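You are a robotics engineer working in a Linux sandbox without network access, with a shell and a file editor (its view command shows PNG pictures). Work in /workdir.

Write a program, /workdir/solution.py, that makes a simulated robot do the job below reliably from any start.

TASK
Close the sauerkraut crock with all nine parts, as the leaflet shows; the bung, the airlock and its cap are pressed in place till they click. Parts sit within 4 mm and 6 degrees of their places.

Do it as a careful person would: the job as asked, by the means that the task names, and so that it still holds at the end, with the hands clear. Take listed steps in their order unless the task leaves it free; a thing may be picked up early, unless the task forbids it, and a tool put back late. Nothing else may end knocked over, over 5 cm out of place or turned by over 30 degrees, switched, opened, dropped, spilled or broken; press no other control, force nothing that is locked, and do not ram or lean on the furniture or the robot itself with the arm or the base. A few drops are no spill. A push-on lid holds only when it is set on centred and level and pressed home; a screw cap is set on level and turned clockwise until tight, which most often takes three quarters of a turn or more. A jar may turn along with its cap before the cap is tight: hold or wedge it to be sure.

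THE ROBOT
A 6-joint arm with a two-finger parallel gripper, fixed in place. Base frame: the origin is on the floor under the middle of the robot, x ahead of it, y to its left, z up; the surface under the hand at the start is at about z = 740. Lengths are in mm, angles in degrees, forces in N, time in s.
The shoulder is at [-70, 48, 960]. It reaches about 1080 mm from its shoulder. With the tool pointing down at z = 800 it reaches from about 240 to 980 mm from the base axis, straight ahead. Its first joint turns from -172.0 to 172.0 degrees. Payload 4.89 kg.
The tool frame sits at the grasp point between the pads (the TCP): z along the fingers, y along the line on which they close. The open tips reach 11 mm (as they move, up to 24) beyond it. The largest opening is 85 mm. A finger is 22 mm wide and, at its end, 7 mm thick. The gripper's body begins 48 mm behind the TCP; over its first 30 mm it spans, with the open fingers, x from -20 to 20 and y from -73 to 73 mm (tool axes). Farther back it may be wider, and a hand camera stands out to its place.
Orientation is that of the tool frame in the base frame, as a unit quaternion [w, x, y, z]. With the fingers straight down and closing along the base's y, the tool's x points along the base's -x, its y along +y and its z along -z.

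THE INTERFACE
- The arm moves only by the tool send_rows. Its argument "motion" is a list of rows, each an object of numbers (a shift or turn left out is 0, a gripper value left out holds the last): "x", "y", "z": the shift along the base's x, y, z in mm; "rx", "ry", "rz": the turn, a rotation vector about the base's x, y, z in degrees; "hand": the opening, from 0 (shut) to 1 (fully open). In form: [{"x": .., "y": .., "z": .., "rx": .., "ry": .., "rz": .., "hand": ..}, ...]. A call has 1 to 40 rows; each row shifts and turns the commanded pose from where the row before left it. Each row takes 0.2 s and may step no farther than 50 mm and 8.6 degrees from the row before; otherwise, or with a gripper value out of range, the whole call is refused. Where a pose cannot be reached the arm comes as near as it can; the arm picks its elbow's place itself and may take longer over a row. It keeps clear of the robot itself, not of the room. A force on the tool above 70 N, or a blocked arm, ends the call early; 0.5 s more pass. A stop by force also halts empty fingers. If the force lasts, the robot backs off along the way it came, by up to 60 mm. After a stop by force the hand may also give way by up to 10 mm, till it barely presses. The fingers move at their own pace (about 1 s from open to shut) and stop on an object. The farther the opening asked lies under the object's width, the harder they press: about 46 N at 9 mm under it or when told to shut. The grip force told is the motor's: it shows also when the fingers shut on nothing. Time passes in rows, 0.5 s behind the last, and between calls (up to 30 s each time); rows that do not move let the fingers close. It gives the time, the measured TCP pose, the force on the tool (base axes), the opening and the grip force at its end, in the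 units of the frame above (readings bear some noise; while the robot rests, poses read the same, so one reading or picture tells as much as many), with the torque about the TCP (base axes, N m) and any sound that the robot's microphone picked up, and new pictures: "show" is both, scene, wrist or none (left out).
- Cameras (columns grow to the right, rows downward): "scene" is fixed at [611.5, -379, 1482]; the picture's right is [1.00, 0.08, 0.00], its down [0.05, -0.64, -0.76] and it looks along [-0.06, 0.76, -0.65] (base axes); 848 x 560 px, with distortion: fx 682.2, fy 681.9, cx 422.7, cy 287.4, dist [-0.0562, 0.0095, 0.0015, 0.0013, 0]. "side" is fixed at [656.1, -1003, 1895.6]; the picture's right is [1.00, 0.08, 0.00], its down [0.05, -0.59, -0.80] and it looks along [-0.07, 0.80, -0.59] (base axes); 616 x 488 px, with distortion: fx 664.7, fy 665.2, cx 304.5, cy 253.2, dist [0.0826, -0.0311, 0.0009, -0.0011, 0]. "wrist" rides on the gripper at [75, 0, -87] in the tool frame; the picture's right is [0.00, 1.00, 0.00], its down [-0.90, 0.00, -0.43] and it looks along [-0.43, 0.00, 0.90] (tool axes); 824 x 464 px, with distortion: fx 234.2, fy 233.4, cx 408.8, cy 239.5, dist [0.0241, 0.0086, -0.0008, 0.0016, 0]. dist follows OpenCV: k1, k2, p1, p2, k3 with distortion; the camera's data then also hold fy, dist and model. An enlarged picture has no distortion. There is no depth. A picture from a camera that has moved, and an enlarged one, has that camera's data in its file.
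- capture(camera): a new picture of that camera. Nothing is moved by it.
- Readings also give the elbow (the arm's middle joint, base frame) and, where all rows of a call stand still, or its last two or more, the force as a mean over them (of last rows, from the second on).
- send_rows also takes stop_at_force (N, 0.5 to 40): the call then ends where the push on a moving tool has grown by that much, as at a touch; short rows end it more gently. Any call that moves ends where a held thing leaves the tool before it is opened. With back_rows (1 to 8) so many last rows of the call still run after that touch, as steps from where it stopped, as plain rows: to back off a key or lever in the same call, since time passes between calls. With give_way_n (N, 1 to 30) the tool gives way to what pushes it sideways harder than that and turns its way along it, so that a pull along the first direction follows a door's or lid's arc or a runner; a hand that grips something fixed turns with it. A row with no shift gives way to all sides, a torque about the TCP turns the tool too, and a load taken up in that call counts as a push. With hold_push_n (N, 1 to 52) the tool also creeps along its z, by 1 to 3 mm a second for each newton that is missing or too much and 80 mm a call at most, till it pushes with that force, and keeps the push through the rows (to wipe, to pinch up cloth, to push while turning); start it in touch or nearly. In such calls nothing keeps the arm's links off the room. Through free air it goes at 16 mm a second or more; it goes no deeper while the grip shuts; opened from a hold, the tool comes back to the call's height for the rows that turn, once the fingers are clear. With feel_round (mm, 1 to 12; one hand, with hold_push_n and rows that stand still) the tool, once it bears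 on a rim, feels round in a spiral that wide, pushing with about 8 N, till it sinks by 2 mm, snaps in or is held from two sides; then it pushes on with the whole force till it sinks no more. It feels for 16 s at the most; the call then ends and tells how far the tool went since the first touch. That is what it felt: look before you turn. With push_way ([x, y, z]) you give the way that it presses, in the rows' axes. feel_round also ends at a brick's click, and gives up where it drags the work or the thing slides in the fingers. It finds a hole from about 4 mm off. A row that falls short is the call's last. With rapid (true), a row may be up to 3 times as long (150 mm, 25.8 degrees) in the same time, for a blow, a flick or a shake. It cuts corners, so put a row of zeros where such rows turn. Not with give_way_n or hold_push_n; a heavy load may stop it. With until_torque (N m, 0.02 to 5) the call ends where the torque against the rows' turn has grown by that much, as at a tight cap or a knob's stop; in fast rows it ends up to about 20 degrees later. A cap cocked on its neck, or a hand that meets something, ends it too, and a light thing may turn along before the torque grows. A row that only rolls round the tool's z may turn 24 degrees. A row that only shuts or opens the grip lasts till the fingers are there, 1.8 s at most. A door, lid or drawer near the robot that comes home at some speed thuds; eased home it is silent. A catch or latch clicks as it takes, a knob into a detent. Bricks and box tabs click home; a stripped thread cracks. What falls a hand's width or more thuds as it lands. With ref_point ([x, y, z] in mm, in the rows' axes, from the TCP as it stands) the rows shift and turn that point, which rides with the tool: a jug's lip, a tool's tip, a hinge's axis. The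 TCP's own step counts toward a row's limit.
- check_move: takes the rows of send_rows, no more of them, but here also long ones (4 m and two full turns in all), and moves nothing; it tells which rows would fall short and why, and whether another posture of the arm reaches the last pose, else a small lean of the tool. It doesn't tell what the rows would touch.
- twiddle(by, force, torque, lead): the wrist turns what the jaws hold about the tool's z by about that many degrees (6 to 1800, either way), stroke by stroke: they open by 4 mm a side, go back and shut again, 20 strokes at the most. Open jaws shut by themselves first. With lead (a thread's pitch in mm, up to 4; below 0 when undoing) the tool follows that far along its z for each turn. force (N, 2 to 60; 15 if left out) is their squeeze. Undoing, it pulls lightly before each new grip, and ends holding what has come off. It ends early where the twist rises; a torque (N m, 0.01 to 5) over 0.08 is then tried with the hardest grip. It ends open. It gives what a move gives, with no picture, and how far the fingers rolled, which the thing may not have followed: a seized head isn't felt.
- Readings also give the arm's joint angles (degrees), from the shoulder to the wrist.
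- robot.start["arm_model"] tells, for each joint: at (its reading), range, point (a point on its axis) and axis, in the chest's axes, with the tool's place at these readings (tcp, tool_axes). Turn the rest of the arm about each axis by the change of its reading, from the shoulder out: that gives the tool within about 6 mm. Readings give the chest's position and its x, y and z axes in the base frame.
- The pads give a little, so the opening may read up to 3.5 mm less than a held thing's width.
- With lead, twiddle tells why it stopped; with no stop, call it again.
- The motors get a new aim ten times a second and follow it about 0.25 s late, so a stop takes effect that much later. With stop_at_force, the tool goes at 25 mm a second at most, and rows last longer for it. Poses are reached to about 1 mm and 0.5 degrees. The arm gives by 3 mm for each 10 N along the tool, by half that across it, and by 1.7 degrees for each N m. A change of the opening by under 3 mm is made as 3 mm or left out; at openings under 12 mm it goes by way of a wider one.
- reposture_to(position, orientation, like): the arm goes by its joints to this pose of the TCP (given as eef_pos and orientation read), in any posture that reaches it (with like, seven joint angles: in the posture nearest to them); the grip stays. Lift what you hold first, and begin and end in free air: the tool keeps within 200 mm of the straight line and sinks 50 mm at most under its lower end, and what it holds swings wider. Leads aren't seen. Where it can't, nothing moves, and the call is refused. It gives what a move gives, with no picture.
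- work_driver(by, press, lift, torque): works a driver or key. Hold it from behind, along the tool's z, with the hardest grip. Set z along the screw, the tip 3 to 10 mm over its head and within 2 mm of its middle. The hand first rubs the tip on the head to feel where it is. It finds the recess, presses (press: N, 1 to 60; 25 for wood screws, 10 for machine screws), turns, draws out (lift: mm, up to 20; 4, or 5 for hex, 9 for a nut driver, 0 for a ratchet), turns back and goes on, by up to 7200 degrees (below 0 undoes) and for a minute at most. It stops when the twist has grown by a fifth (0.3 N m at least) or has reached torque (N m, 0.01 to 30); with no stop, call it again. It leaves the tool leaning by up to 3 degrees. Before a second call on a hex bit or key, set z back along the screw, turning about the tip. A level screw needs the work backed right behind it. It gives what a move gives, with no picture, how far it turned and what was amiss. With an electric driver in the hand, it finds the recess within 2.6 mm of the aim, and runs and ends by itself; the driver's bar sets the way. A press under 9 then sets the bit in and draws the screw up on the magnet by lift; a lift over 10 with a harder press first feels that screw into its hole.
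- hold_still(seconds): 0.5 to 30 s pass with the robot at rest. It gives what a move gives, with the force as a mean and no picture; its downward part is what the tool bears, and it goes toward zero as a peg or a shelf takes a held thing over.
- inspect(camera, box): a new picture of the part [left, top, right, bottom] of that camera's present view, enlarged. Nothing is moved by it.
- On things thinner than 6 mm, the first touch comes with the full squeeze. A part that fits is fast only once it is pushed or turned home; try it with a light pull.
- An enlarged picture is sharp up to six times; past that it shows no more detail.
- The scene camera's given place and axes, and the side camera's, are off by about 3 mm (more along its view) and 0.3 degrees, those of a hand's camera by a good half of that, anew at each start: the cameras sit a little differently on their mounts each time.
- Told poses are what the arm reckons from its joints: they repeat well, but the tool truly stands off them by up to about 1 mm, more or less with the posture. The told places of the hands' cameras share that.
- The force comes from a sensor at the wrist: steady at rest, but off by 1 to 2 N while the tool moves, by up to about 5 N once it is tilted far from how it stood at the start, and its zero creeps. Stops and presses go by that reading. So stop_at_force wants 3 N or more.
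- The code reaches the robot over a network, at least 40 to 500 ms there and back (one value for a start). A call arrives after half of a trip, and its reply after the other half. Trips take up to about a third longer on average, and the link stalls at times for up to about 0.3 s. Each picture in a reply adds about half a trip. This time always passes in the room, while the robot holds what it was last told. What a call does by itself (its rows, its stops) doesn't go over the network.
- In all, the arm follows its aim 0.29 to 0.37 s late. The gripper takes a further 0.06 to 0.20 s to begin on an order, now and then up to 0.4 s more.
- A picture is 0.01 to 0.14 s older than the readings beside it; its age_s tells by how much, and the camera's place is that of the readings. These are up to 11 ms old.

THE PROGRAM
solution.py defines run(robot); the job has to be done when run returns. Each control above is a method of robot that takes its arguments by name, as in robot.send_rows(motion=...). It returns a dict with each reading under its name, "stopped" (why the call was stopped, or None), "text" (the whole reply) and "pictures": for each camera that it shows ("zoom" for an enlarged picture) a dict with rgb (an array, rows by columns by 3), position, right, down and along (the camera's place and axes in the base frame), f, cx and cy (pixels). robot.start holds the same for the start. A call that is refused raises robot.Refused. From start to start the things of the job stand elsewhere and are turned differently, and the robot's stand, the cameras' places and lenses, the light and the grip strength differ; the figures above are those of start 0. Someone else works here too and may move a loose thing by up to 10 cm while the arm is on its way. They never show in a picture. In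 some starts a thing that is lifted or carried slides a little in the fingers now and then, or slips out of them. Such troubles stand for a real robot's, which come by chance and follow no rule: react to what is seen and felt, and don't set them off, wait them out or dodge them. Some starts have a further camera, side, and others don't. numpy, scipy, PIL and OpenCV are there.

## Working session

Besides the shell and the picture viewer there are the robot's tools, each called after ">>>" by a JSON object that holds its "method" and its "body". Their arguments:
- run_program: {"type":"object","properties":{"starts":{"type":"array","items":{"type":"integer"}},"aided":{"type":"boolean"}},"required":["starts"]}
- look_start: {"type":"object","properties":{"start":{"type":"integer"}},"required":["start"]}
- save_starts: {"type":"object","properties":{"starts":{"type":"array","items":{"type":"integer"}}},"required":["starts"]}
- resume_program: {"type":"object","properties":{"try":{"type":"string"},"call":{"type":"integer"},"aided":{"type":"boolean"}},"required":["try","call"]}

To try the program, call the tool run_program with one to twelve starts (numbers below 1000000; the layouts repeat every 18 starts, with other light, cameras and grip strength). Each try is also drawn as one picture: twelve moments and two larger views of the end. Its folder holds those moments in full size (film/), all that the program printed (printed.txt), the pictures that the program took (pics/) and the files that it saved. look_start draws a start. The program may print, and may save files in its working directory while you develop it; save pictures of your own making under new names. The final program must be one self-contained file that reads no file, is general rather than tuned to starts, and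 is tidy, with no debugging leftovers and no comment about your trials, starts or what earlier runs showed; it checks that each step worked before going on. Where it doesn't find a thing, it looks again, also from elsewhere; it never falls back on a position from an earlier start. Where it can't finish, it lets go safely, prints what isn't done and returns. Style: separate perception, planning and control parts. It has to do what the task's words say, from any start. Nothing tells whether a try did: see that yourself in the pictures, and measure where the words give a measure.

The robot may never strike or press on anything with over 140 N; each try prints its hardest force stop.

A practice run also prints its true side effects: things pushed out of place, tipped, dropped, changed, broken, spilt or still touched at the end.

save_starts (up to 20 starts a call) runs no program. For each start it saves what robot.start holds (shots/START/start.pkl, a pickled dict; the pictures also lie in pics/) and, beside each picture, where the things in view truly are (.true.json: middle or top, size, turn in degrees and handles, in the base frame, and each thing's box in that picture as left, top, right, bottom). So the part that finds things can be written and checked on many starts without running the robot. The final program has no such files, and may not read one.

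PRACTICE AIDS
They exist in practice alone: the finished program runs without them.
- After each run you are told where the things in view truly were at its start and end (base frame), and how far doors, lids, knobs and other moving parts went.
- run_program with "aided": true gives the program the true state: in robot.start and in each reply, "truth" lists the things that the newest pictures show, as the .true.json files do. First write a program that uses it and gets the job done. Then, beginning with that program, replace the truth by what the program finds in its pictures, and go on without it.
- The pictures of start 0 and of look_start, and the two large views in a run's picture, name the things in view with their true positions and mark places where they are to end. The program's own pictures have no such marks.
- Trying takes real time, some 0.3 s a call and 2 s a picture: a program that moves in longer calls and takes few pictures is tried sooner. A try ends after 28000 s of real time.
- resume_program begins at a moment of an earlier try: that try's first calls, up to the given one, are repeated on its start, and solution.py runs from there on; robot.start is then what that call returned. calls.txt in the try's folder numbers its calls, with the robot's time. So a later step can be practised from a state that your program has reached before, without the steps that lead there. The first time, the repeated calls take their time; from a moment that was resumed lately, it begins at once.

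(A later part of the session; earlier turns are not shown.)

```bash
cd /workdir && cat src/40_find.py src/45_eyes.py
```

```text
# ======================================================================================
# Perception: finding things by their colours
# ======================================================================================

@dataclass
class Look:
    """How a thing looks from above: its colour, and the ring or disc that has it at a height over the ground."""
    hue: tuple
    saturation: tuple
    value: tuple
    radii: tuple = (0, 0)
    height: float = 0.0
    heart: tuple = None     # the middle of that patch in the thing's frame, where it isn't the thing's middle
    shear: float = 0.0      # degrees of hue that count for each unit of saturation over that of wood


SURE, CERTAIN = 0.36, 0.7    # the least score of a fit that is believed, and of one that ends a search
ANY_HUE = (-100, 400)
MAT_COLOUR = np.array([0.77, 1.0, 0.79])
LOOKS = {
    "crock": Look((8, 26), (0.28, 2), (0.2, 0.95), (65, 79), 100),
    "covered crock": Look((8, 26), (0.4, 2), (0.15, 0.88), (0, 76), 120),
    "lid": Look((8, 26), (0.4, 2), (0.15, 0.88), (0, 76), 16),
    "plate": Look(ANY_HUE, (-1, 0.22), (0.55, 2), (0, 60), 6),
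    "seal": Look((8, 27), (0.5, 2), (0.45, 2), (66, 73), 8),
    "weight": Look((190, 245), (0.1, 2), (0.12, 2), (0, 42), 16, (0, 35.5, 9)),
    "holder": Look((38, 65), (0.12, 0.6), (0.7, 2), (6, 16), 12),
    "cap": Look((-15, 13), (0.25, 2), (0.3, 2), (0, 21), 8),
    "bung": Look(ANY_HUE, (-1, 0.3), (-1, 0.5), (0, 15), 14),
    "airlock": Look(ANY_HUE, (-1, 0.19), (0.45, 2), (0, 19), 20, (0, 0, 44)),
    "float": Look((41, 72), (0.25, 2), (0.3, 2), (0, 11), 16, shear=35),
    "cloth": Look((41, 72), (0.25, 2), (0.1, 2), shear=35),
    "glare": Look(ANY_HUE, (-1, 0.2), (0.93, 2)),
    "mat": Look((75, 175), (0.12, 2), (0.12, 2)),
    "paper": Look(ANY_HUE, (-1, 0.26), (0.3, 2)),
}
# The tilts at which things lie
RESTS = {"cap": (0, 22, 180), "bung": (0, 75, 180), "airlock": (0, 90), "float": (0, 90, 180)}
RESTS_AFTER_FALL = {"plate": (20, 40), "weight": (24, 45), "seal": (20, 40), "lid": (20, 40), "airlock": (180,),
                    "cap": (90, 158)}


def likeness(view, kind):
    """For each pixel, from 0 to 1, how well it has that kind's colour."""
    look = LOOKS[kind]
    hue, saturation, value = view.hsv
    result = 1.0
    for channel, (low, high), soft in zip((hue + look.shear * (saturation - 0.4), saturation, value),
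                                          (look.hue, look.saturation, look.value), (4, 0.08, 0.1)):
        result = result * np.clip(np.minimum(channel - low, high - channel) / soft + 0.5, 0, 1)
    return result


def white_balance(views, mat):
    """The gains for red, green and blue that give the mat its true colour in the views of one camera."""
    points = mat.points[mat.normals[:, 2] > 0.9]
    colours = []
    for view in views:
        columns, rows = view.project(points[view.shows(points)])[0].astype(int).T
        colours.append(view.rgb[rows, columns] + 1.0)
    colours = np.vstack(colours)
    colours = colours[(colours.argmax(axis=1) == 1) & (colours[:, 1] > 50) & (colours[:, 1] < 245)]
    return np.float32(MAT_COLOUR / np.median(colours / colours[:, 1:2], axis=0) if len(colours) > 50 else np.ones(3))


def colour_share(views, body, kind, others):
    """How much of what the views show of a body has that kind's colour."""
    found = []
    for view in views:
        facing = np.sum(body.normals * unit(view.pose.p - body.points), axis=1) > 0.3
        points = (body.points + 0.3 * body.normals)[facing]
        columns, rows = view.project(points[view.shows(points, [body, *others])])[0].astype(int).T
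        found.append(likeness(view, kind)[rows, columns])
    return float(np.concatenate(found).sum() / max(sum(map(len, found)), 5))


class Chart:
    """A grid of points in space, onto which pictures are laid."""

    def __init__(self, pose, low, high, step):
        self.pose, self.low, self.step = pose, np.array(low, float), step
        xs, ys = (np.arange(a, b + step / 2, step) for a, b in zip(low, high))
        self.points = pose.apply(np.stack([*np.meshgrid(xs, ys), np.zeros((len(ys), len(xs)))], axis=-1))

    def drape(self, bodies):
        """Lift the points of a level chart onto the tops of the bodies."""
        for body in bodies:
            cells = np.round((self.pose.local(body.points)[:, 1::-1] - self.low[::-1]) / self.step).astype(int)
            inside = np.all((cells >= 0) & (cells < self.points.shape[:2]), axis=1)
            tops = np.zeros(self.points.shape[:2], np.float32)
            np.maximum.at(tops, tuple(cells[inside].T), body.points[inside, 2])
            self.points[..., 2] = np.maximum(self.points[..., 2], ndimage.grey_closing(tops, int(15 / self.step)))
        return self

    def sample(self, view, values):
        pixels = view.project(self.points)[0].astype(np.float32)
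        return cv2.remap(values.astype(np.float32), pixels[..., 0], pixels[..., 1], cv2.INTER_LINEAR)

    def seen(self, view, others):
        """1 where the view shows the chart's points, else 0."""
        some = self.points[2::4, 2::4]
        mask = view.shows(some.reshape(-1, 3), others).reshape(some.shape[:2]).astype(np.float32)
        return cv2.resize(mask, self.points.shape[1::-1], interpolation=cv2.INTER_NEAREST)

    def ring(self, inner, outer):
        reach = np.arange(-int(outer / self.step), int(outer / self.step) + 1) * self.step
        radius = np.hypot(*np.meshgrid(reach, reach))
        kernel = ((radius >= inner) & (radius <= outer)).astype(np.float32)
        return kernel / kernel.sum()


def work_area(mat, step):
    return Chart(mat.pose, (-720, -450), (720, 330), step)


def find_mat(view):
    """The work board, with its y pointing away from the robot, or None."""
    green = likeness(view, "mat")
    best_share, best_pose = 0.4, None
    for yaw in np.arange(0, 360, 2.0):
        chart = Chart(Pose(turn(Z, yaw), (0, 0, TABLE_HEIGHT + MAT_HEIGHT)), (-900, 250), (900, 1200), 8)
        share = cv2.blur(chart.sample(view, green), (int(MAT_LENGTH / 8), int(MAT_WIDTH / 8)),
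                         borderType=cv2.BORDER_CONSTANT)
        peak = np.unravel_index(share.argmax(), share.shape)
        if share[peak] > best_share:
            best_share, best_pose = share[peak], Pose(chart.pose.R, chart.points[peak] - MAT_HEIGHT * Z)
    if best_pose is None:
        return None
    return fit_body([view], Body(SHAPES["mat"], best_pose), (15, 15, 0), 0, 2, ((30, 6, 30), (10, 2.5, 20))).body


def find_leaflet(views, mat):
    """The leaflet, which leans back from the mat's far edge, or None."""
    chart = Chart(mat.pose @ Pose(turn(X, 90 - LEAFLET_LEAN), (0, MAT_WIDTH / 2 + 10, 0)), (-700, 10), (700, 280), 5)
    seen = [chart.seen(view, ()) for view in views]
    paper = sum(chart.sample(view, likeness(view, "paper")) * mask for view, mask in zip(views, seen))
    share = np.sum(paper / np.maximum(sum(seen), 1), axis=0) / np.maximum(np.sum(sum(seen) > 0, axis=0), 10)
    share = ndimage.uniform_filter1d(share, int(LEAFLET_WIDTH / chart.step), mode="constant")
    if share.max() < 0.25:
        return None
    sheet = Body(SHAPES["sheet"], chart.pose @ Pose(p=(-700 + chart.step * share.argmax(), 0, 0)))
    sheet = fit_body(views, sheet, (20, 3, 3), (1.5, 0), 0, ((45, 5, 60), (10, 2.5, 20))).body
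    return Body(SHAPES["leaflet"], Pose(mat.pose.R, sheet.pose.p))


def find_cloth(views, world):
    """Cloth that has the float's colour, or None."""
    chart = work_area(world.fixed["mat"], 3)
    chart.points[..., 2] += 15
    seen = [chart.seen(view, world.hiders("cloth")) for view in views]
    share = sum(chart.sample(view, likeness(view, "cloth")) * mask for view, mask in zip(views, seen))
    footprint = cv2.GaussianBlur(share / np.maximum(sum(seen), 1), (0, 0), 2) > 0.4
    footprint = ndimage.binary_opening(ndimage.binary_fill_holes(footprint), chart.ring(0, 21) > 0)
    if not footprint.any():
        return None
    return Body(Shape([Heap(footprint, chart.low, chart.step, 80)], round_about_z=False), chart.pose)


def spots(views, kind, world, others, grounds):
    """Points on the ground where that kind of thing seems to be, the likeliest first."""
    name = "covered crock" if kind == "crock" and "lid" in world.seated else kind
    look = LOOKS[name]
    chart = work_area(world.fixed["mat"], 3).drape(grounds)
    chart.points[..., 2] += look.height
    inner, outer = look.radii
    own = chart.ring(inner, outer)
    around = chart.ring(outer + 9, outer + 24) if inner < 20 else chart.ring(0, inner - 25)
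    colour, cover = 0.0, 0.0
    for view in views:
        seen = chart.seen(view, others)
        if look.hue != ANY_HUE:
            seen = seen * (1 - chart.sample(view, likeness(view, "glare")))
        colour, cover = colour + chart.sample(view, likeness(view, name)) * seen, cover + seen
    response = ((cv2.filter2D(colour, -1, own) - 1.2 * cv2.filter2D(colour, -1, around))
                / (cv2.filter2D(cover, -1, own) + 0.4 * len(views) ** 0.5))
    found, least = [], 0.04
    while len(found) < 10 and response.max() > least:
        point = chart.points[np.unravel_index(response.argmax(), response.shape)]
        if inner > 20 or all(other.distance(point[None])[0] > min(outer / 2, 8) or other in grounds
                             for other in others):
            found.append(point - look.height * Z)
            least = max(least, 0.2 * response.max())
        response[np.linalg.norm(chart.points - point, axis=2) < 1.5 * SHAPES[kind].radius] = 0
    return found


def attitudes(kind, has_fallen):
    """The ways in which that kind of thing may come to rest."""
    tilts = RESTS.get(kind, (0,)) + (RESTS_AFTER_FALL.get(kind, ()) if has_fallen else ())
    found = []
    for tilt in tilts:
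        ways = (0,) if tilt % 180 == 0 else range(0, 360, 24 if 60 < tilt < 120 else 60)
        yaws = range(0, 360, 30 if tilt else 20) if kind == "weight" else (0,)
        found += [turn(heading(way), tilt) @ turn(Z, yaw) for way in ways for yaw in yaws]
    return found


def heart(kind):
    return np.array(LOOKS[kind].heart or SHAPES[kind].middle, float)


def grounded(body, height):
    return body.at(body.pose.shifted((height - body.points[:, 2].min()) * Z))


def guesses_at(point, kind, world, is_ground=False):
    """How a thing may lie whose heart is at a point, or over a point of the ground."""
    shape = SHAPES[kind] if kind != "crock" else world.shell("bowl").shape if world.seated else SHAPES["bowl"]
    guesses = [Body(shape, Pose(axes, point - axes @ heart(kind)))
               for axes in attitudes(kind, world.may_have_fallen(kind))]
    return [grounded(body, point[2]) for body in guesses] if is_ground else guesses


def guesses_leaning(views, kind, world, others):
    """How a part may lean against the crock; those poses in which the views show its colour best."""
    crock, guesses = world.loose["crock"], []
    for way, tilt in itertools.product(range(0, 360, 12), range(35, 80, 10)):
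        body = Body(SHAPES[kind], Pose(turn(heading(way + 90), tilt), crock.middle + 190 * heading(way)))
        body = grounded(body, world.ground(crock.middle + 150 * heading(way)))
        for _ in range(3):
            body = body.at(body.pose.shifted(-heading(way) * crock.distance(body.points[::3], 200).min()))
        guesses.append(body)
    return sorted(guesses, key=lambda guess: -colour_share(views, guess, kind, others))[:12]


def end_for_end(body, kind):
    return body.at(body.pose @ Pose(turn(Y, 180), 2 * heart(kind)[2] * Z))


def right_way_round(views, fit, kind, stages, others, margin=0.0):
    """A fit, or that of the same thing end for end if the pictures bear that out better."""
    if kind not in ("airlock", "float"):
        return fit
    reverse = fit_body(views, end_for_end(fit.body, kind), 2, 3, 0, stages, others)
    return reverse if reverse.evidence > fit.evidence + margin and reverse.score > SURE else fit


def recognise(views, kind, guesses, others, stages):
    """The best fit that comes of the guesses."""
    spin = 10 if kind == "weight" else 0
    reach = float(np.clip(guesses[0].shape.radius / 3.5, 9, 20))
    tries = [fit_body(views, body, reach / 2, 8, spin, ((reach, reach / 6, 24), (reach / 2, reach / 9, 8)), others)
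             for body in guesses]
    tries.sort(key=lambda fit: -fit.score)
    best = max((fit_body(views, fit.body, 3, 5, spin / 2, stages, others) for fit in tries[:4]),
               key=lambda fit: fit.score)
    if kind == "crock":
        handles = max((fit_body(views, Body(SHAPES["handles"], best.body.pose @ Pose(turn(Z, yaw))), 0.5, 0.2, 5,
                                COARSE, [best.body, *others]) for yaw in range(0, 180, 10)), key=lambda fit: fit.score)
        yaw = bearing(best.body.pose.R.T @ handles.body.pose.R[:, 0])
        best.body = Body(SHAPES["crock"], best.body.pose @ Pose(turn(Z, yaw)))
    return right_way_round(views, best, kind, stages, others)


def right_side_up(views, fit, guesses, others, stages):
    """The fit of a weight, or one upside down if it lies aslant or fits badly, and shows no handle on top."""
    slab, handle = (Body(Shape([solid], round_about_z=False), fit.body.pose) for solid in fit.body.shape.solids)
    if fit.body.tilt > 90 or (fit.body.tilt < 16 and fit.score > 0.55) or (
            fit_body(views, handle, 0.3, 0.3, 0.3, FINE[:1], [slab, *others]).score > 0.33):
        return fit
    inverted = recognise(views, "weight", [end_for_end(guess, "weight") for guess in guesses], others, stages)
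    return inverted if inverted.score > 0.9 * fit.score else fit


def is_credible(fit, views, kind, others):
    """Whether a fit is good, or fair and of the right colour, and doesn't lie where something else does."""
    inner = fit.body.points - 3 * fit.body.normals
    if fit.score < SURE or any(np.mean(other.distance(inner, 0) < -1) > 0.3 for other in others):
        return False
    return fit.score > 0.56 or colour_share(views, fit.body, kind, others) > (0.05 if kind == "crock" else 0.15)


def exposure(fit, others):
    """The largest share of a fitted body that one of its views shows."""
    return max([view.shows(fit.body.points[::3], others).mean() for view in fit.scores], default=0.0)


def find(views, kind, world, others, grounds):
    """The best fit of that kind of thing on the table or on one of the `grounds`, or None."""

    def hovering(body, point):
        lowest = body.points[:, 2].min()
        return lowest - np.clip(lowest, TABLE_HEIGHT - 4, max(point[2], TABLE_HEIGHT + MAT_HEIGHT) + 8)

    def merit(fit, point):
        doubts = sum(length(fit.body.middle - place) < 20 for other, place in world.mirages if other == kind)
        trust = ((1 if len(fit.scores) > 1 else 0.7) * min(1, 0.2 + 1.2 * exposure(fit, others))
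                 * min(1, 0.7 + 2 * colour_share(views, fit.body, kind, others)))
        return fit.score * trust - abs(hovering(fit.body, point)) / 40 - 0.2 * doubts

    def candidates():
        for point in spots(views, kind, world, others, grounds):
            fit = recognise(views, kind, guesses_at(point, kind, world, is_ground=True), others, ROUGH)
            yield fit, point
            if fit.score > SURE and hovering(fit.body, point):
                # Seen well from one side only: slide it along that line of sight onto the ground.
                sight = fit.body.middle - max(fit.scores, key=fit.scores.get).pose.p
                rise = world.ground(fit.body.middle) - fit.body.points[:, 2].min()
                slid = fit.body.pose.apply(heart(kind)) + sight * rise / sight[2]
                yield recognise(views, kind, guesses_at(slid, kind, world), others, ROUGH), point
        if kind in ("plate", "seal", "lid") and world.may_have_fallen(kind):
            guesses = guesses_leaning(views, kind, world, others)
            yield recognise(views, kind, guesses, others, ROUGH), world.loose["crock"].pose.p

    best, best_merit = None, 0.0
    for fit, point in candidates():
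        if fit.score > best_merit and merit(fit, point) > best_merit and is_credible(fit, views, kind, others):
            best, best_merit = fit, merit(fit, point)
            if best_merit > CERTAIN:
                break
    return best
# ======================================================================================
# Perception: taking pictures
# ======================================================================================

class Eyes:
    """Takes enlarged pictures, and knows how the cameras sit on their mounts."""

    def __init__(self, robot, arm, kinematics):
        self.robot, self.arm, self.kinematics = robot, arm, kinematics
        self.whole = {camera: View(camera, robot.start["pictures"][camera]) for camera in ("scene", "wrist")}
        self.wrist_in_tool = arm.tool.inverse() @ self.whole["wrist"].told
        self.mounts = {"scene": Pose(), "wrist": Pose()}
        self.gains = {}
        self.is_calibrated = False

    def picture(self, camera, points=None, slack=0.3):
        """A picture that is just wide enough to show the points, or all that the camera sees."""
        whole = self.whole[camera]
        size = np.array(whole.rgb.shape[1::-1])
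        low, high = np.zeros(2), size
        if points is not None:
            if camera == "wrist":
                whole.pose = self.arm.tool @ self.wrist_in_tool
            pixels = whole.project(points)[0]
            low, high = np.clip(pixels.min(axis=0) - 3, 0, size - 24), np.clip(pixels.max(axis=0) + 3, 24, size)
            spare = np.maximum(size / 7 - (high - low), 0) / 2
            low, high = np.maximum(low - spare, 0), np.minimum(high + spare, size)
        reply = self.robot.inspect(camera=camera, box=[int(round(value)) for value in (*low, *high)])
        self.arm.listen(reply)
        blockers = self.kinematics.bodies(self.arm.tool, self.arm.opening)[:1 if camera == "wrist" else None]
        view = View(camera, reply["pictures"]["zoom"], self.mounts[camera], blockers, slack)
        view.gains = self.gains.get(camera, view.gains)
        return view

    def close_up(self, camera, bodies, margin, slack=0.3):
        points = np.vstack([body.points[::3] for body in bodies])
        return self.picture(camera, np.vstack([points + margin * way for way in (X, -X, Y, -Y)]), slack)

    def correct(self, camera, change, views):
        """Move a camera on its mount by a change in the base frame of the first view, for these and later views."""
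        self.mounts[camera] = views[0].told.inverse() @ change @ views[0].pose
        for view in views:
            view.pose = view.told @ self.mounts[camera]

    def balance(self, views, mat):
        """Take the cameras' colour casts out of these and later views."""
        likeness.cache_clear()
        for camera in self.mounts:
            self.gains[camera] = white_balance([view for view in views if view.camera == camera], mat)
        for view in views:
            view.gains = self.gains[view.camera]

    def calibrate_wrist(self, earlier):
        """Find how the wrist camera sits on the hand, from where it sees the open fingers."""
        pads = Body(Shape(pad_boxes(self.arm.opening), round_about_z=False), self.arm.tool)
        view = self.close_up("wrist", [pads], 4, slack=0.01)
        view.blockers = []
        fit = fit_body([view], pads, 2.0, 0, 0, ((5, 0.6, 40), (1.5, 0.25, 12)))
        self.is_calibrated = fit.score > 0.42
        if self.is_calibrated:
            self.correct("wrist", pads.pose @ fit.body.pose.inverse(),
                         [view] + [other for other in earlier if other.camera == "wrist"])

    def calibrate_scene(self, views, bodies):
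        """Find how the scene camera sits on its mount, from where it sees things that the wrist camera measured."""
        group = Body(Group(bodies), Pose())
        slacks = [view.slack for view in views]
        for view in views:
            view.slack = 0.4
        fit = fit_body(views, group, 6, 0.25, 0.25, ((20, 2, 150),) + ROUGH, axes=views[0].pose.R)
        for view, slack in zip(views, slacks):
            view.slack = slack
        self.correct("scene", fit.body.pose.inverse(), views)
```

```bash
cd /workdir && cat src/50_plan.py src/60_control.py
```

```text
# ======================================================================================
# Planning
# ======================================================================================

CARRY_ROOM = 18.0
LEVEL_APPROACH = 190.0      # the last stretch of a path is never lower than its goal
PICK_HOVER, PLACE_HOVER = 60.0, 26.0
SIGHT = turn(Y, -15) @ Z


def between(start, goal, share):
    return Pose(twist(np.r_[0, 0, 0, np.radians(rotvec(goal.R @ start.R.T)) * share]).R @ start.R,
                start.p + share * (goal.p - start.p))


def cheapest(options, extra_cost):
    """The best (cost, item) of options, given as (least cost, item); extra_cost is asked as seldom as possible."""
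    best = (math.inf, None)
    for cost, item in sorted(options, key=lambda option: option[0]):
        if cost >= best[0]:
            break
        total = cost + extra_cost(item)
        if total < best[0]:
            best = (total, item)
    return best


@dataclass
class Handle:
    """A place to take a part by, in the part's frame; the fingers close along y, turned by `spin` about z."""
    width: float
    floors: tuple           # heights that the finger tips may reach down to, the best first
    top: float
    centre: tuple = (0, 0)
    spins: tuple = (0,)
    cost: float = 0.0
    is_upended: bool = False    # for a part that lies on its head; heights then count from there


HANDLES = {
    "plate": [Handle(16, (12, 17), 34)],
    "weight": [Handle(12, (20, 23), 34, (0, 32.3), (0, 180)), Handle(35, (20, 23), 34, (0, 32.3), (90, 270), 0.6),
               Handle(51, (19, 23), 34, (0, 35.5), (0, 180), cost=9, is_upended=True)],
    "seal": [Handle(8.5, (5.2,), 11, (0, 69.4), (0, 180))],
    "lid": [Handle(44, (19.5,), 37)],
    "bung": [Handle(30, (14, 13, 9, 5), 24), Handle(30, (2.5, 1.5), 12, cost=9, is_upended=True)],
    "airlock": [Handle(36, (32, 40, 24), 68), Handle(36, (18,), 48, cost=9, is_upended=True)],
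    "float": [Handle(21, (22, 18, 14, 11), 34), Handle(21, (16, 10), 34, cost=9, is_upended=True)],
    "cap": [Handle(43, (2.5, 4.5, 1.5), 12), Handle(43, (2.5, 1.5), 12, cost=9, is_upended=True)],
}
PRESS_OPENINGS = {"bung": 8.0, "airlock": 24.0, "cap": 14.0}
RESTING_TILTS = {"bung": (0, 75), "airlock": (90,), "float": (0, 90), "cap": (0, 90)}


@dataclass
class Grip:
    pose: Pose              # of the tool, in the part's frame
    width: float
    cost: float
    leeway: float = 0.3     # how much of the wanted room may be missing


@functools.lru_cache(maxsize=None)
def grips(kind):
    """All ways to hold that kind of part, with the fingers pitched about the line on which they close."""
    found = []
    for handle in HANDLES[kind]:
        for spin, (rank, floor), pitch, sink in itertools.product(
                handle.spins, enumerate(handle.floors), (0, 12, -12, 24, -24, 35, -35, 45, -45, 55, -55, -70, -85),
                (5, 1)):
            sine, cosine = abs(math.sin(math.radians(pitch))), math.cos(math.radians(pitch))
            height = floor + sink * cosine + PAD_HALF_WIDTH * sine
            edge = (PAD_HALF_WIDTH - 1) / max(sine, 0.3)
            contact = min(handle.top - height, edge) + min(sink / cosine, edge)
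            if contact < 4.5 or (sink < 5 and abs(pitch) < 30):
                continue
            axes = turn(Z, spin) @ turn(Y, pitch) @ FINGERS_DOWN
            pose = Pose(axes, np.r_[handle.centre, height] - (tip_reach(handle.width) - sink) * axes[:, 2])
            if handle.is_upended:
                pose = Pose(turn(Y, 180), SHAPES[kind].height * Z) @ pose
            found.append(Grip(pose, handle.width, handle.cost + 0.3 * rank + 12 / contact + abs(pitch) / 60))
    return found


def release_height(name, grip):
    """How high over its seat a part is let go: the float goes deeper into the airlock than the fingers can follow."""
    if name != "float":
        return 0.0
    lowest = min(grip.pose.apply(pad.hull())[:, 2].min() for pad in pad_boxes(grip.width))
    return SEATS["float"].entry - lowest + 2.0


@dataclass
class Station:
    """A tool pose at which a part is taken or let go, how the hand gets there, and how wide it is open."""
    tool: Pose
    way: np.ndarray         # from the station back to free air
    opening: float

    def above(self, distance):
        return self.tool.shifted(self.way * distance)


def spun(pose, shape):
    """The poses that look the same as this one; the first has its y level."""
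    if not shape.is_round:
        return [pose]
    side = unit(np.cross(Z, pose.axis) + 1e-3 * Y)
    axes = np.column_stack([np.cross(side, pose.axis), side, pose.axis])
    axes = Rotation.from_matrix(axes).as_matrix()
    return [Pose(axes @ turn(Z, spin), pose.p) for spin in range(0, 360, 15)]


class Planner:
    """Chooses tool poses and paths that are within reach and clear of things."""

    def __init__(self, world, kinematics, scene_eye):
        self.world, self.kinematics, self.scene_eye = world, kinematics, scene_eye

    def rooms(self, tool, opening, obstacles, held=None, enough=25.0):
        """The spare distance from the arm, and from what it holds, to each obstacle."""
        points, need = self.kinematics.points(tool, opening)
        if held is not None:
            points = np.vstack([points, tool.apply(held.points)])
            need = np.r_[need, np.zeros(len(points) - len(need))]
        return np.array([np.min(body.distance(points, need + enough) - need, initial=enough) for body in obstacles])

    def room(self, tool, opening, obstacles, enough=25.0):
        return float(np.min(self.rooms(tool, opening, obstacles, enough=enough), initial=enough))

    def sidestep(self, tool, opening, obstacles, held, wanted):
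        """The pose beside this one from which the hand rises most freely."""

        def crowding(pose):
            rooms = np.array([self.rooms(pose.shifted(up * Z), opening, obstacles, held, wanted) for up in (0, 25, 50)])
            return np.sum(wanted - rooms)

        beside = [tool.shifted(step * heading(way)) for step in (15, 30) for way in range(0, 360, 45)]
        return cheapest([(length(pose.p - tool.p) / 15, pose) for pose in beside if self.kinematics.reaches(pose, 0.3)]
                        + [(0.0, tool)], crowding)[1]

    def _paths(self, start, goal):
        """Paths between two tool poses, the lowest first. In the later ones the wrist is straight while it rolls."""
        first, last = (self.kinematics.wrist_angles(pose) for pose in (start, goal))
        count = int(max(length(goal.p - start.p) / 35, np.abs(last - first).max() / 6)) + 1
        heights = np.arange(min(start.p[2], goal.p[2]), TABLE_HEIGHT + 480, 25)
        for is_straight, height, ramp in itertools.product((False, True), heights, (1e-6, 0.2)):
            shares = np.linspace(0, 1, (2 * count + 8 if is_straight else count) + 1)
            path = []
            for share in shares[1:-1] if ramp > 0.1 else shares:
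                position = start.p + share * (goal.p - start.p)
                wanted = max(height, goal.p[2] - max(0, length((goal.p - position)[:2]) - LEVEL_APPROACH))
                position[2] += max(0, wanted - position[2]) * min(1, max(min(share, 1 - share), 1e-6) / ramp)
                attitude = first + (np.clip(2 * share - 0.5, 0, 1) if is_straight else share) * (last - first)
                if is_straight:
                    attitude[1] = np.interp(share, (0, 0.25, 0.75, 1), (first[1], 90, 90, last[1]))
                path.append(self.kinematics.pose_within_reach(position, attitude))
            path = [start, *path, goal]
            yield [between(a, b, share) for a, b in zip(path, path[1:])
                   for share in np.linspace(0, 1, int(length(b.p - a.p) / 40) + 2)[1:]]

    def route(self, start, goal, opening, obstacles, held=None):
        """The lowest clear path between two tool poses. `held` is a body in the tool's frame."""

        def is_clear(pose):
            need = np.min([rooms - 2 + 0.12 * length(pose.p - end) for end, rooms in ends], axis=0)
            return (self.kinematics.reaches(pose, 0.3 * wanted / CARRY_ROOM)
                    and np.all(self.rooms(pose, opening, obstacles, held) >= np.minimum(need, wanted)))

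        first = self.sidestep(start, opening, obstacles, held, CARRY_ROOM / 2)
        for wanted in (CARRY_ROOM, CARRY_ROOM / 2, 2.0):
            ends = [(pose.p, self.rooms(pose, opening, obstacles, held)) for pose in (first, goal)]
            for path in self._paths(first, goal):
                if all(map(is_clear, path)):
                    return path if first is start else [first, *path]
        raise Trouble("no clear way for the arm")

    def viewpoint(self, target, distance, now, taste=lambda tool: 0.0, hiders=()):
        """A tool pose from which the wrist camera has a free view of a point."""
        joints = self.kinematics.joints(now)
        options = []
        for lean, way in [(0, 0), *itertools.product((15, 30, 45, 60), range(0, 360, 30))]:
            for spin in range(0, 360, 15):
                axes = turn(heading(way), lean) @ turn(Z, spin) @ FINGERS_DOWN
                tool = Pose(axes, target - axes @ (distance * SIGHT + CAMERA_PLACE))
                if self.kinematics.reaches(tool):
                    goal = self.kinematics.joints(tool)
                    cramp = max(0, -4 - goal[1]) / 2    # an upper arm that leans back comes near the robot's body
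                    options.append((lean / 30 + np.abs(goal - joints).max() / 200 + cramp + taste(tool), tool))

        def extra_cost(tool):
            if self.room(tool, FULL_OPENING, self.world.bodies()) < CARRY_ROOM:
                return math.inf
            return 3.0 * any(body.hides(tool.apply(CAMERA_PLACE), target[None])[0] for body in hiders)

        tool = cheapest(options, extra_cost)[1]
        if tool is None:
            raise Trouble("no place to look from")
        return tool

    def _options(self, tools, ways, hover, near, most_lean):
        """The stations within reach, each with what its lean and the turn of the wrist cost."""
        roll = self.kinematics.joints(near)[5]
        options = []
        for tool, way in zip(tools, ways):
            lean = angle_between(tool.axis, -Z)
            if lean < most_lean and all(self.kinematics.reaches(tool.shifted(way * up)) for up in (0, hover)):
                joints = self.kinematics.joints(tool)
                cost = (lean / 40) ** 2 + abs(joints[5] - roll) / 500 + (abs(joints[4] - 90) / 70) ** 2
                options.append((cost, Station(tool, way, 0.0)))
        return options

    def _crowding(self, station, grip, gaps, hover, close, others):
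        """Give a station the widest gap for its fingers that there is room for, and tell what is left to fear.

        The hand may come right up to the `close` bodies, and should stay well off the others.
        """
        if self.room(station.tool, grip.width, close[1:], enough=1) < -grip.leeway:
            return math.inf
        best = math.inf
        for rank, gap in enumerate(gaps):
            opening = min(grip.width + gap, FULL_OPENING)
            if best > 0.6 * rank and self.room(station.tool, opening, close, enough=1) >= -grip.leeway:
                room = min(self.room(station.above(up), opening, others, enough=9) for up in (0, 20, hover))
                cost = 0.6 * rank + 2.5 * (1 - room / 9) ** 2 if room > 0 else math.inf
                if cost < best:
                    best, station.opening = cost, opening
        return best

    def pick(self, name, grip, near, body=None):
        """The best station for taking a part with a grip, as (cost, station)."""
        body = body or self.world.loose[name]
        tools = [pose @ grip.pose for pose in spun(body.pose, body.shape)]
        ways = [body.pose.axis if body.tilt < 40 else unit(Z - tool.R[2, 1] * tool.R[:, 1]) for tool in tools]
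        under = ["table", "mat"] + (self.world.members("crock") if self.world.is_on_crock(name) else [])
        close = [body] + [{**self.world.fixed, **self.world.loose}[other] for other in under if other != name]
        others = self.world.bodies(name, *under)

        def extra_cost(station):
            dread = sum(3 * (station.tool.R[:, 1] @ tool.R[:, 1]) ** 8
                        for tool in self.world.blocks if length(tool.p - station.tool.p) < 30)
            return dread + self._crowding(station, grip, (18, 9), PICK_HOVER, close, others)

        return cheapest(self._options(tools, ways, PICK_HOVER, near, 62), extra_cost)

    def place(self, name, grip, near):
        """The best station for putting a part home that is held with a grip, as (cost, station)."""
        shape = SHAPES[kind_of(name)]
        seats = [pose for seat in self.world.seats(name) for pose in spun(seat, shape)]
        hover = SEATS[kind_of(name)].entry + PLACE_HOVER
        raised = release_height(name, grip)
        options = self._options([seat @ along_axis(raised) @ grip.pose for seat in seats],
                                [seat.axis for seat in seats], hover + 45, near, 92)
        assembly = [self.world.loose[other] for other in self.world.members("crock")]
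        others = self.world.bodies(name, *self.world.members("crock"))

        def extra_cost(station):
            part = Body(shape, station.tool @ grip.pose.inverse())
            cost = self._crowding(station, grip, (9,), hover, [part] + assembly, others)
            if cost < math.inf:
                tool = station.above(hover - raised)
                marks = np.vstack([part.points[::7] + station.way * (hover - raised), part.points[::7]])
                hidden = [body.hides(self.scene_eye, marks) for body in self.kinematics.bodies(tool, grip.width)]
                cost += 2.0 * np.any(hidden, axis=0).mean()
            return cost

        return cheapest(options, extra_cost)

    def free_spot(self, name):
        """The point of the mat that is farthest from other things, and within easy reach."""
        points = self.world.fixed["mat"].pose.apply(
            [(x, y, MAT_HEIGHT) for x in range(-320, 321, 20) for y in range(-60, 41, 20)])
        room = np.min([body.distance(points + 10 * Z, 200) for body in self.world.hiders(name)], axis=0)
        return points[np.argmax(np.minimum(room, 160) - 0.2 * np.linalg.norm(points - self.kinematics.base, axis=1))]

    def rest(self, name, grip, near):
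        """The best station for setting a held part down on the mat, the right way up if it can be."""
        kind, spot = kind_of(name), self.free_spot(name)
        options = []
        for yaw, pitch in itertools.product(range(0, 360, 30), range(-80, 81, 5)):
            tool = Pose(turn(Z, yaw) @ turn(Y, pitch) @ FINGERS_DOWN)
            part = Body(SHAPES[kind], tool @ grip.pose.inverse())
            tool = tool.shifted(spot - np.r_[part.middle[:2], part.points[:, 2].min()])
            askew = min(abs(part.tilt - tilt) / 6 + 3 * rank for rank, tilt in enumerate(RESTING_TILTS.get(kind, (0,))))
            options += [(cost + askew, station) for cost, station in self._options([tool], [Z], PICK_HOVER, near, 82)]

        def extra_cost(station):
            close = [Body(SHAPES[kind], station.tool @ grip.pose.inverse()), self.world.fixed["mat"]]
            return self._crowding(station, grip, (12,), PICK_HOVER, close, self.world.hiders(name))

        return cheapest(options, extra_cost)

    def transfer(self, name, near, goal):
        """The grip and the station for taking a part, such that `goal` (place or rest) finds a station for it."""
        stations = {}

        def extra_cost(grip):
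            cost, stations[id(grip)] = self.pick(name, grip, near)
            return cost + goal(name, grip, stations[id(grip)].tool)[0] if cost < math.inf else cost

        def distrust(grip):
            return sum((0.4 + (grip.cost == cost)) * (grip.width == width)
                       for other, width, cost in self.world.slips if other == name)

        grip = cheapest([(grip.cost + distrust(grip), grip) for grip in grips(kind_of(name))], extra_cost)[1]
        return grip, stations.get(id(grip))

    def press(self, name, near):
        """The station at which the finger tips lie on top of a part, square to its seat."""
        part, axis, opening = self.world.loose[name], self.world.seats(name)[0].axis, PRESS_OPENINGS[name]
        tip = part.pose.apply(part.shape.height * Z) + tip_reach(opening) * axis
        tools = [Pose(swing(Z, axis) @ turn(Z, spin) @ FINGERS_DOWN, tip) for spin in range(0, 360, 15)]
        obstacles = self.world.bodies(name, *self.world.members("crock"))
        station = cheapest(self._options(tools, [axis] * len(tools), 40, near, 30),
                           lambda option: 25 - self.room(option.tool, FULL_OPENING, obstacles))[1]
        if station is None:
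            raise Trouble("it can't be reached from above")
        station.opening = opening
        return station


# ======================================================================================
# Control
# ======================================================================================

STILL = {"x": 0.0}
GIVE = 0.35                 # mm for each newton, a little less than the arm truly gives


class Arm:
    """Sends moves to the robot and keeps its latest readings."""

    def __init__(self, robot):
        self.robot = robot
        self.snaps = 0
        self._note(robot.start)

    def listen(self, reply):
        self.snaps += any(sound in str(reply.get("heard")) for sound in ("snap", "click"))

    def _note(self, reply):
        w, x, y, z = reply["orientation"]
        self.tool = Pose(Rotation.from_quat([x, y, z, w]).as_matrix(), reply["eef_pos"])
        self.opening = reply["grip_width"]
        self.squeeze = reply["finger_force"]
        self.force = np.array(reply.get("mean force", reply["ft_force"]))
        self.stopped = reply["stopped"] or next((key for key in reply if key.startswith("out of reach")), None)
        self.listen(reply)

    def _send(self, rows, **options):
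        for first in range(0, len(rows), 40):
            try:
                self._note(self.robot.send_rows(motion=rows[first:first + 40], **options))
            except self.robot.Refused as refusal:
                self.stopped = str(refusal)
            if self.stopped:
                return False
        return True

    def _rows(self, poses, pace):
        rows, last = [], self.tool
        for pose in poses:
            shift, spin = pose.p - last.p, rotvec(pose.R @ last.R.T)
            count = math.ceil(max(length(shift) / pace, length(spin) / min(8.0, pace / 3), 1e-6))
            rows += [dict(zip(("x", "y", "z", "rx", "ry", "rz"), (np.r_[shift, spin] / count).tolist()))] * count
            last = pose
        return rows

    def move(self, poses, pace=45.0, rest=3):
        """Move through free air, by `pace` mm a row at most."""
        if not self._send(self._rows(poses, pace) + [STILL] * rest):
            raise Trouble(self.stopped)

    def nudge(self, shift):
        return self._send(self._rows([self.tool.shifted(shift)], 4) + [STILL] * 2)

    def settle_at(self, pose, tolerance=0.45):
        """Make small moves till the joints' friction no longer keeps the tool off a pose."""
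        for _ in range(3):
            if length(pose.p - self.tool.p) > tolerance:
                self.nudge(0.75 * (pose.p - self.tool.p))

    def feel(self, pose, force, pace):
        """Move toward a pose, but stop at a touch; tell whether the way was free."""
        if self._send(self._rows([pose], pace), stop_at_force=force):
            return True
        if "as much as was asked" not in self.stopped:
            raise Trouble(self.stopped)
        return False

    def press(self, way, force, travel, unloaded):
        """Push step by step, giving way to the sides, till a snap, a force or a travel; then ease off.

        `unloaded` is the reading of the force in free air.
        """
        start, snaps = self.tool.p, self.snaps
        for _ in range(40):
            push = (unloaded - self.force) @ way
            if self.snaps > snaps or push > force - 1 or (self.tool.p - start) @ way > travel:
                break
            sideways = self.force - unloaded + push * way
            if not self.nudge(np.clip(GIVE * (force - push), 1, 2.5) * way + GIVE / 3 * sideways):
                break
        self.ease_off(way, unloaded)

    def feel_round(self, way, unloaded):
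        """Let a held part that bears on a rim find its opening."""
        self._send([STILL] * 5, hold_push_n=10, push_way=way.tolist(), feel_round=3)
        self.ease_off(way, unloaded)

    def ease_off(self, way, unloaded):
        """Take the load off, so that neither the arm nor a springy seat jumps when the fingers let go."""
        for _ in range(7):
            load = self.force - unloaded
            is_pushing = load @ way < -0.8
            if is_pushing or length(load) > 3:
                self.nudge(GIVE / 3 * (load + 2 * (load @ way) * way) - 0.5 * is_pushing * way)

    def set_opening(self, opening, rest=1):
        self._send([{"hand": float(np.clip(opening / FULL_OPENING, 0, 1))}] + [STILL] * rest)


class Mover:
    """Takes the hand, with what it holds, to a pose by a clear path."""

    def __init__(self, arm, world, planner):
        self.arm, self.world, self.planner = arm, world, planner
        self.way_out = None     # where to back off to from a tight place

    def back_off(self):
        if self.way_out is not None:
            offset = self.way_out - self.arm.tool.p
            self.arm.move([self.arm.tool.shifted(unit(offset) * min(length(offset), 18))], 6, rest=0)
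            self.arm.move([Pose(self.arm.tool.R, self.way_out)], 20, rest=2)
            self.way_out = None
            self.world.carry(self.arm.tool)

    def go(self, tool, headroom=45.0):
        """Paths keep over `headroom`, since something may have been put in the way."""
        self.back_off()
        world = self.world
        unknown = Body(Shape([box((-750, -450, 0), (750, 400, headroom))]), world.fixed["mat"].pose)
        obstacles = world.bodies(world.held) + [unknown]
        path = self.planner.route(self.arm.tool, tool, self.arm.opening, obstacles, world.load())
        try:
            self.arm.move(path)
        except Trouble as trouble:
            if "out of reach" in str(trouble):
                self.planner.kinematics.barred.append(self.planner.kinematics.joints(tool))
            raise
        finally:
            world.carry(self.arm.tool)
```

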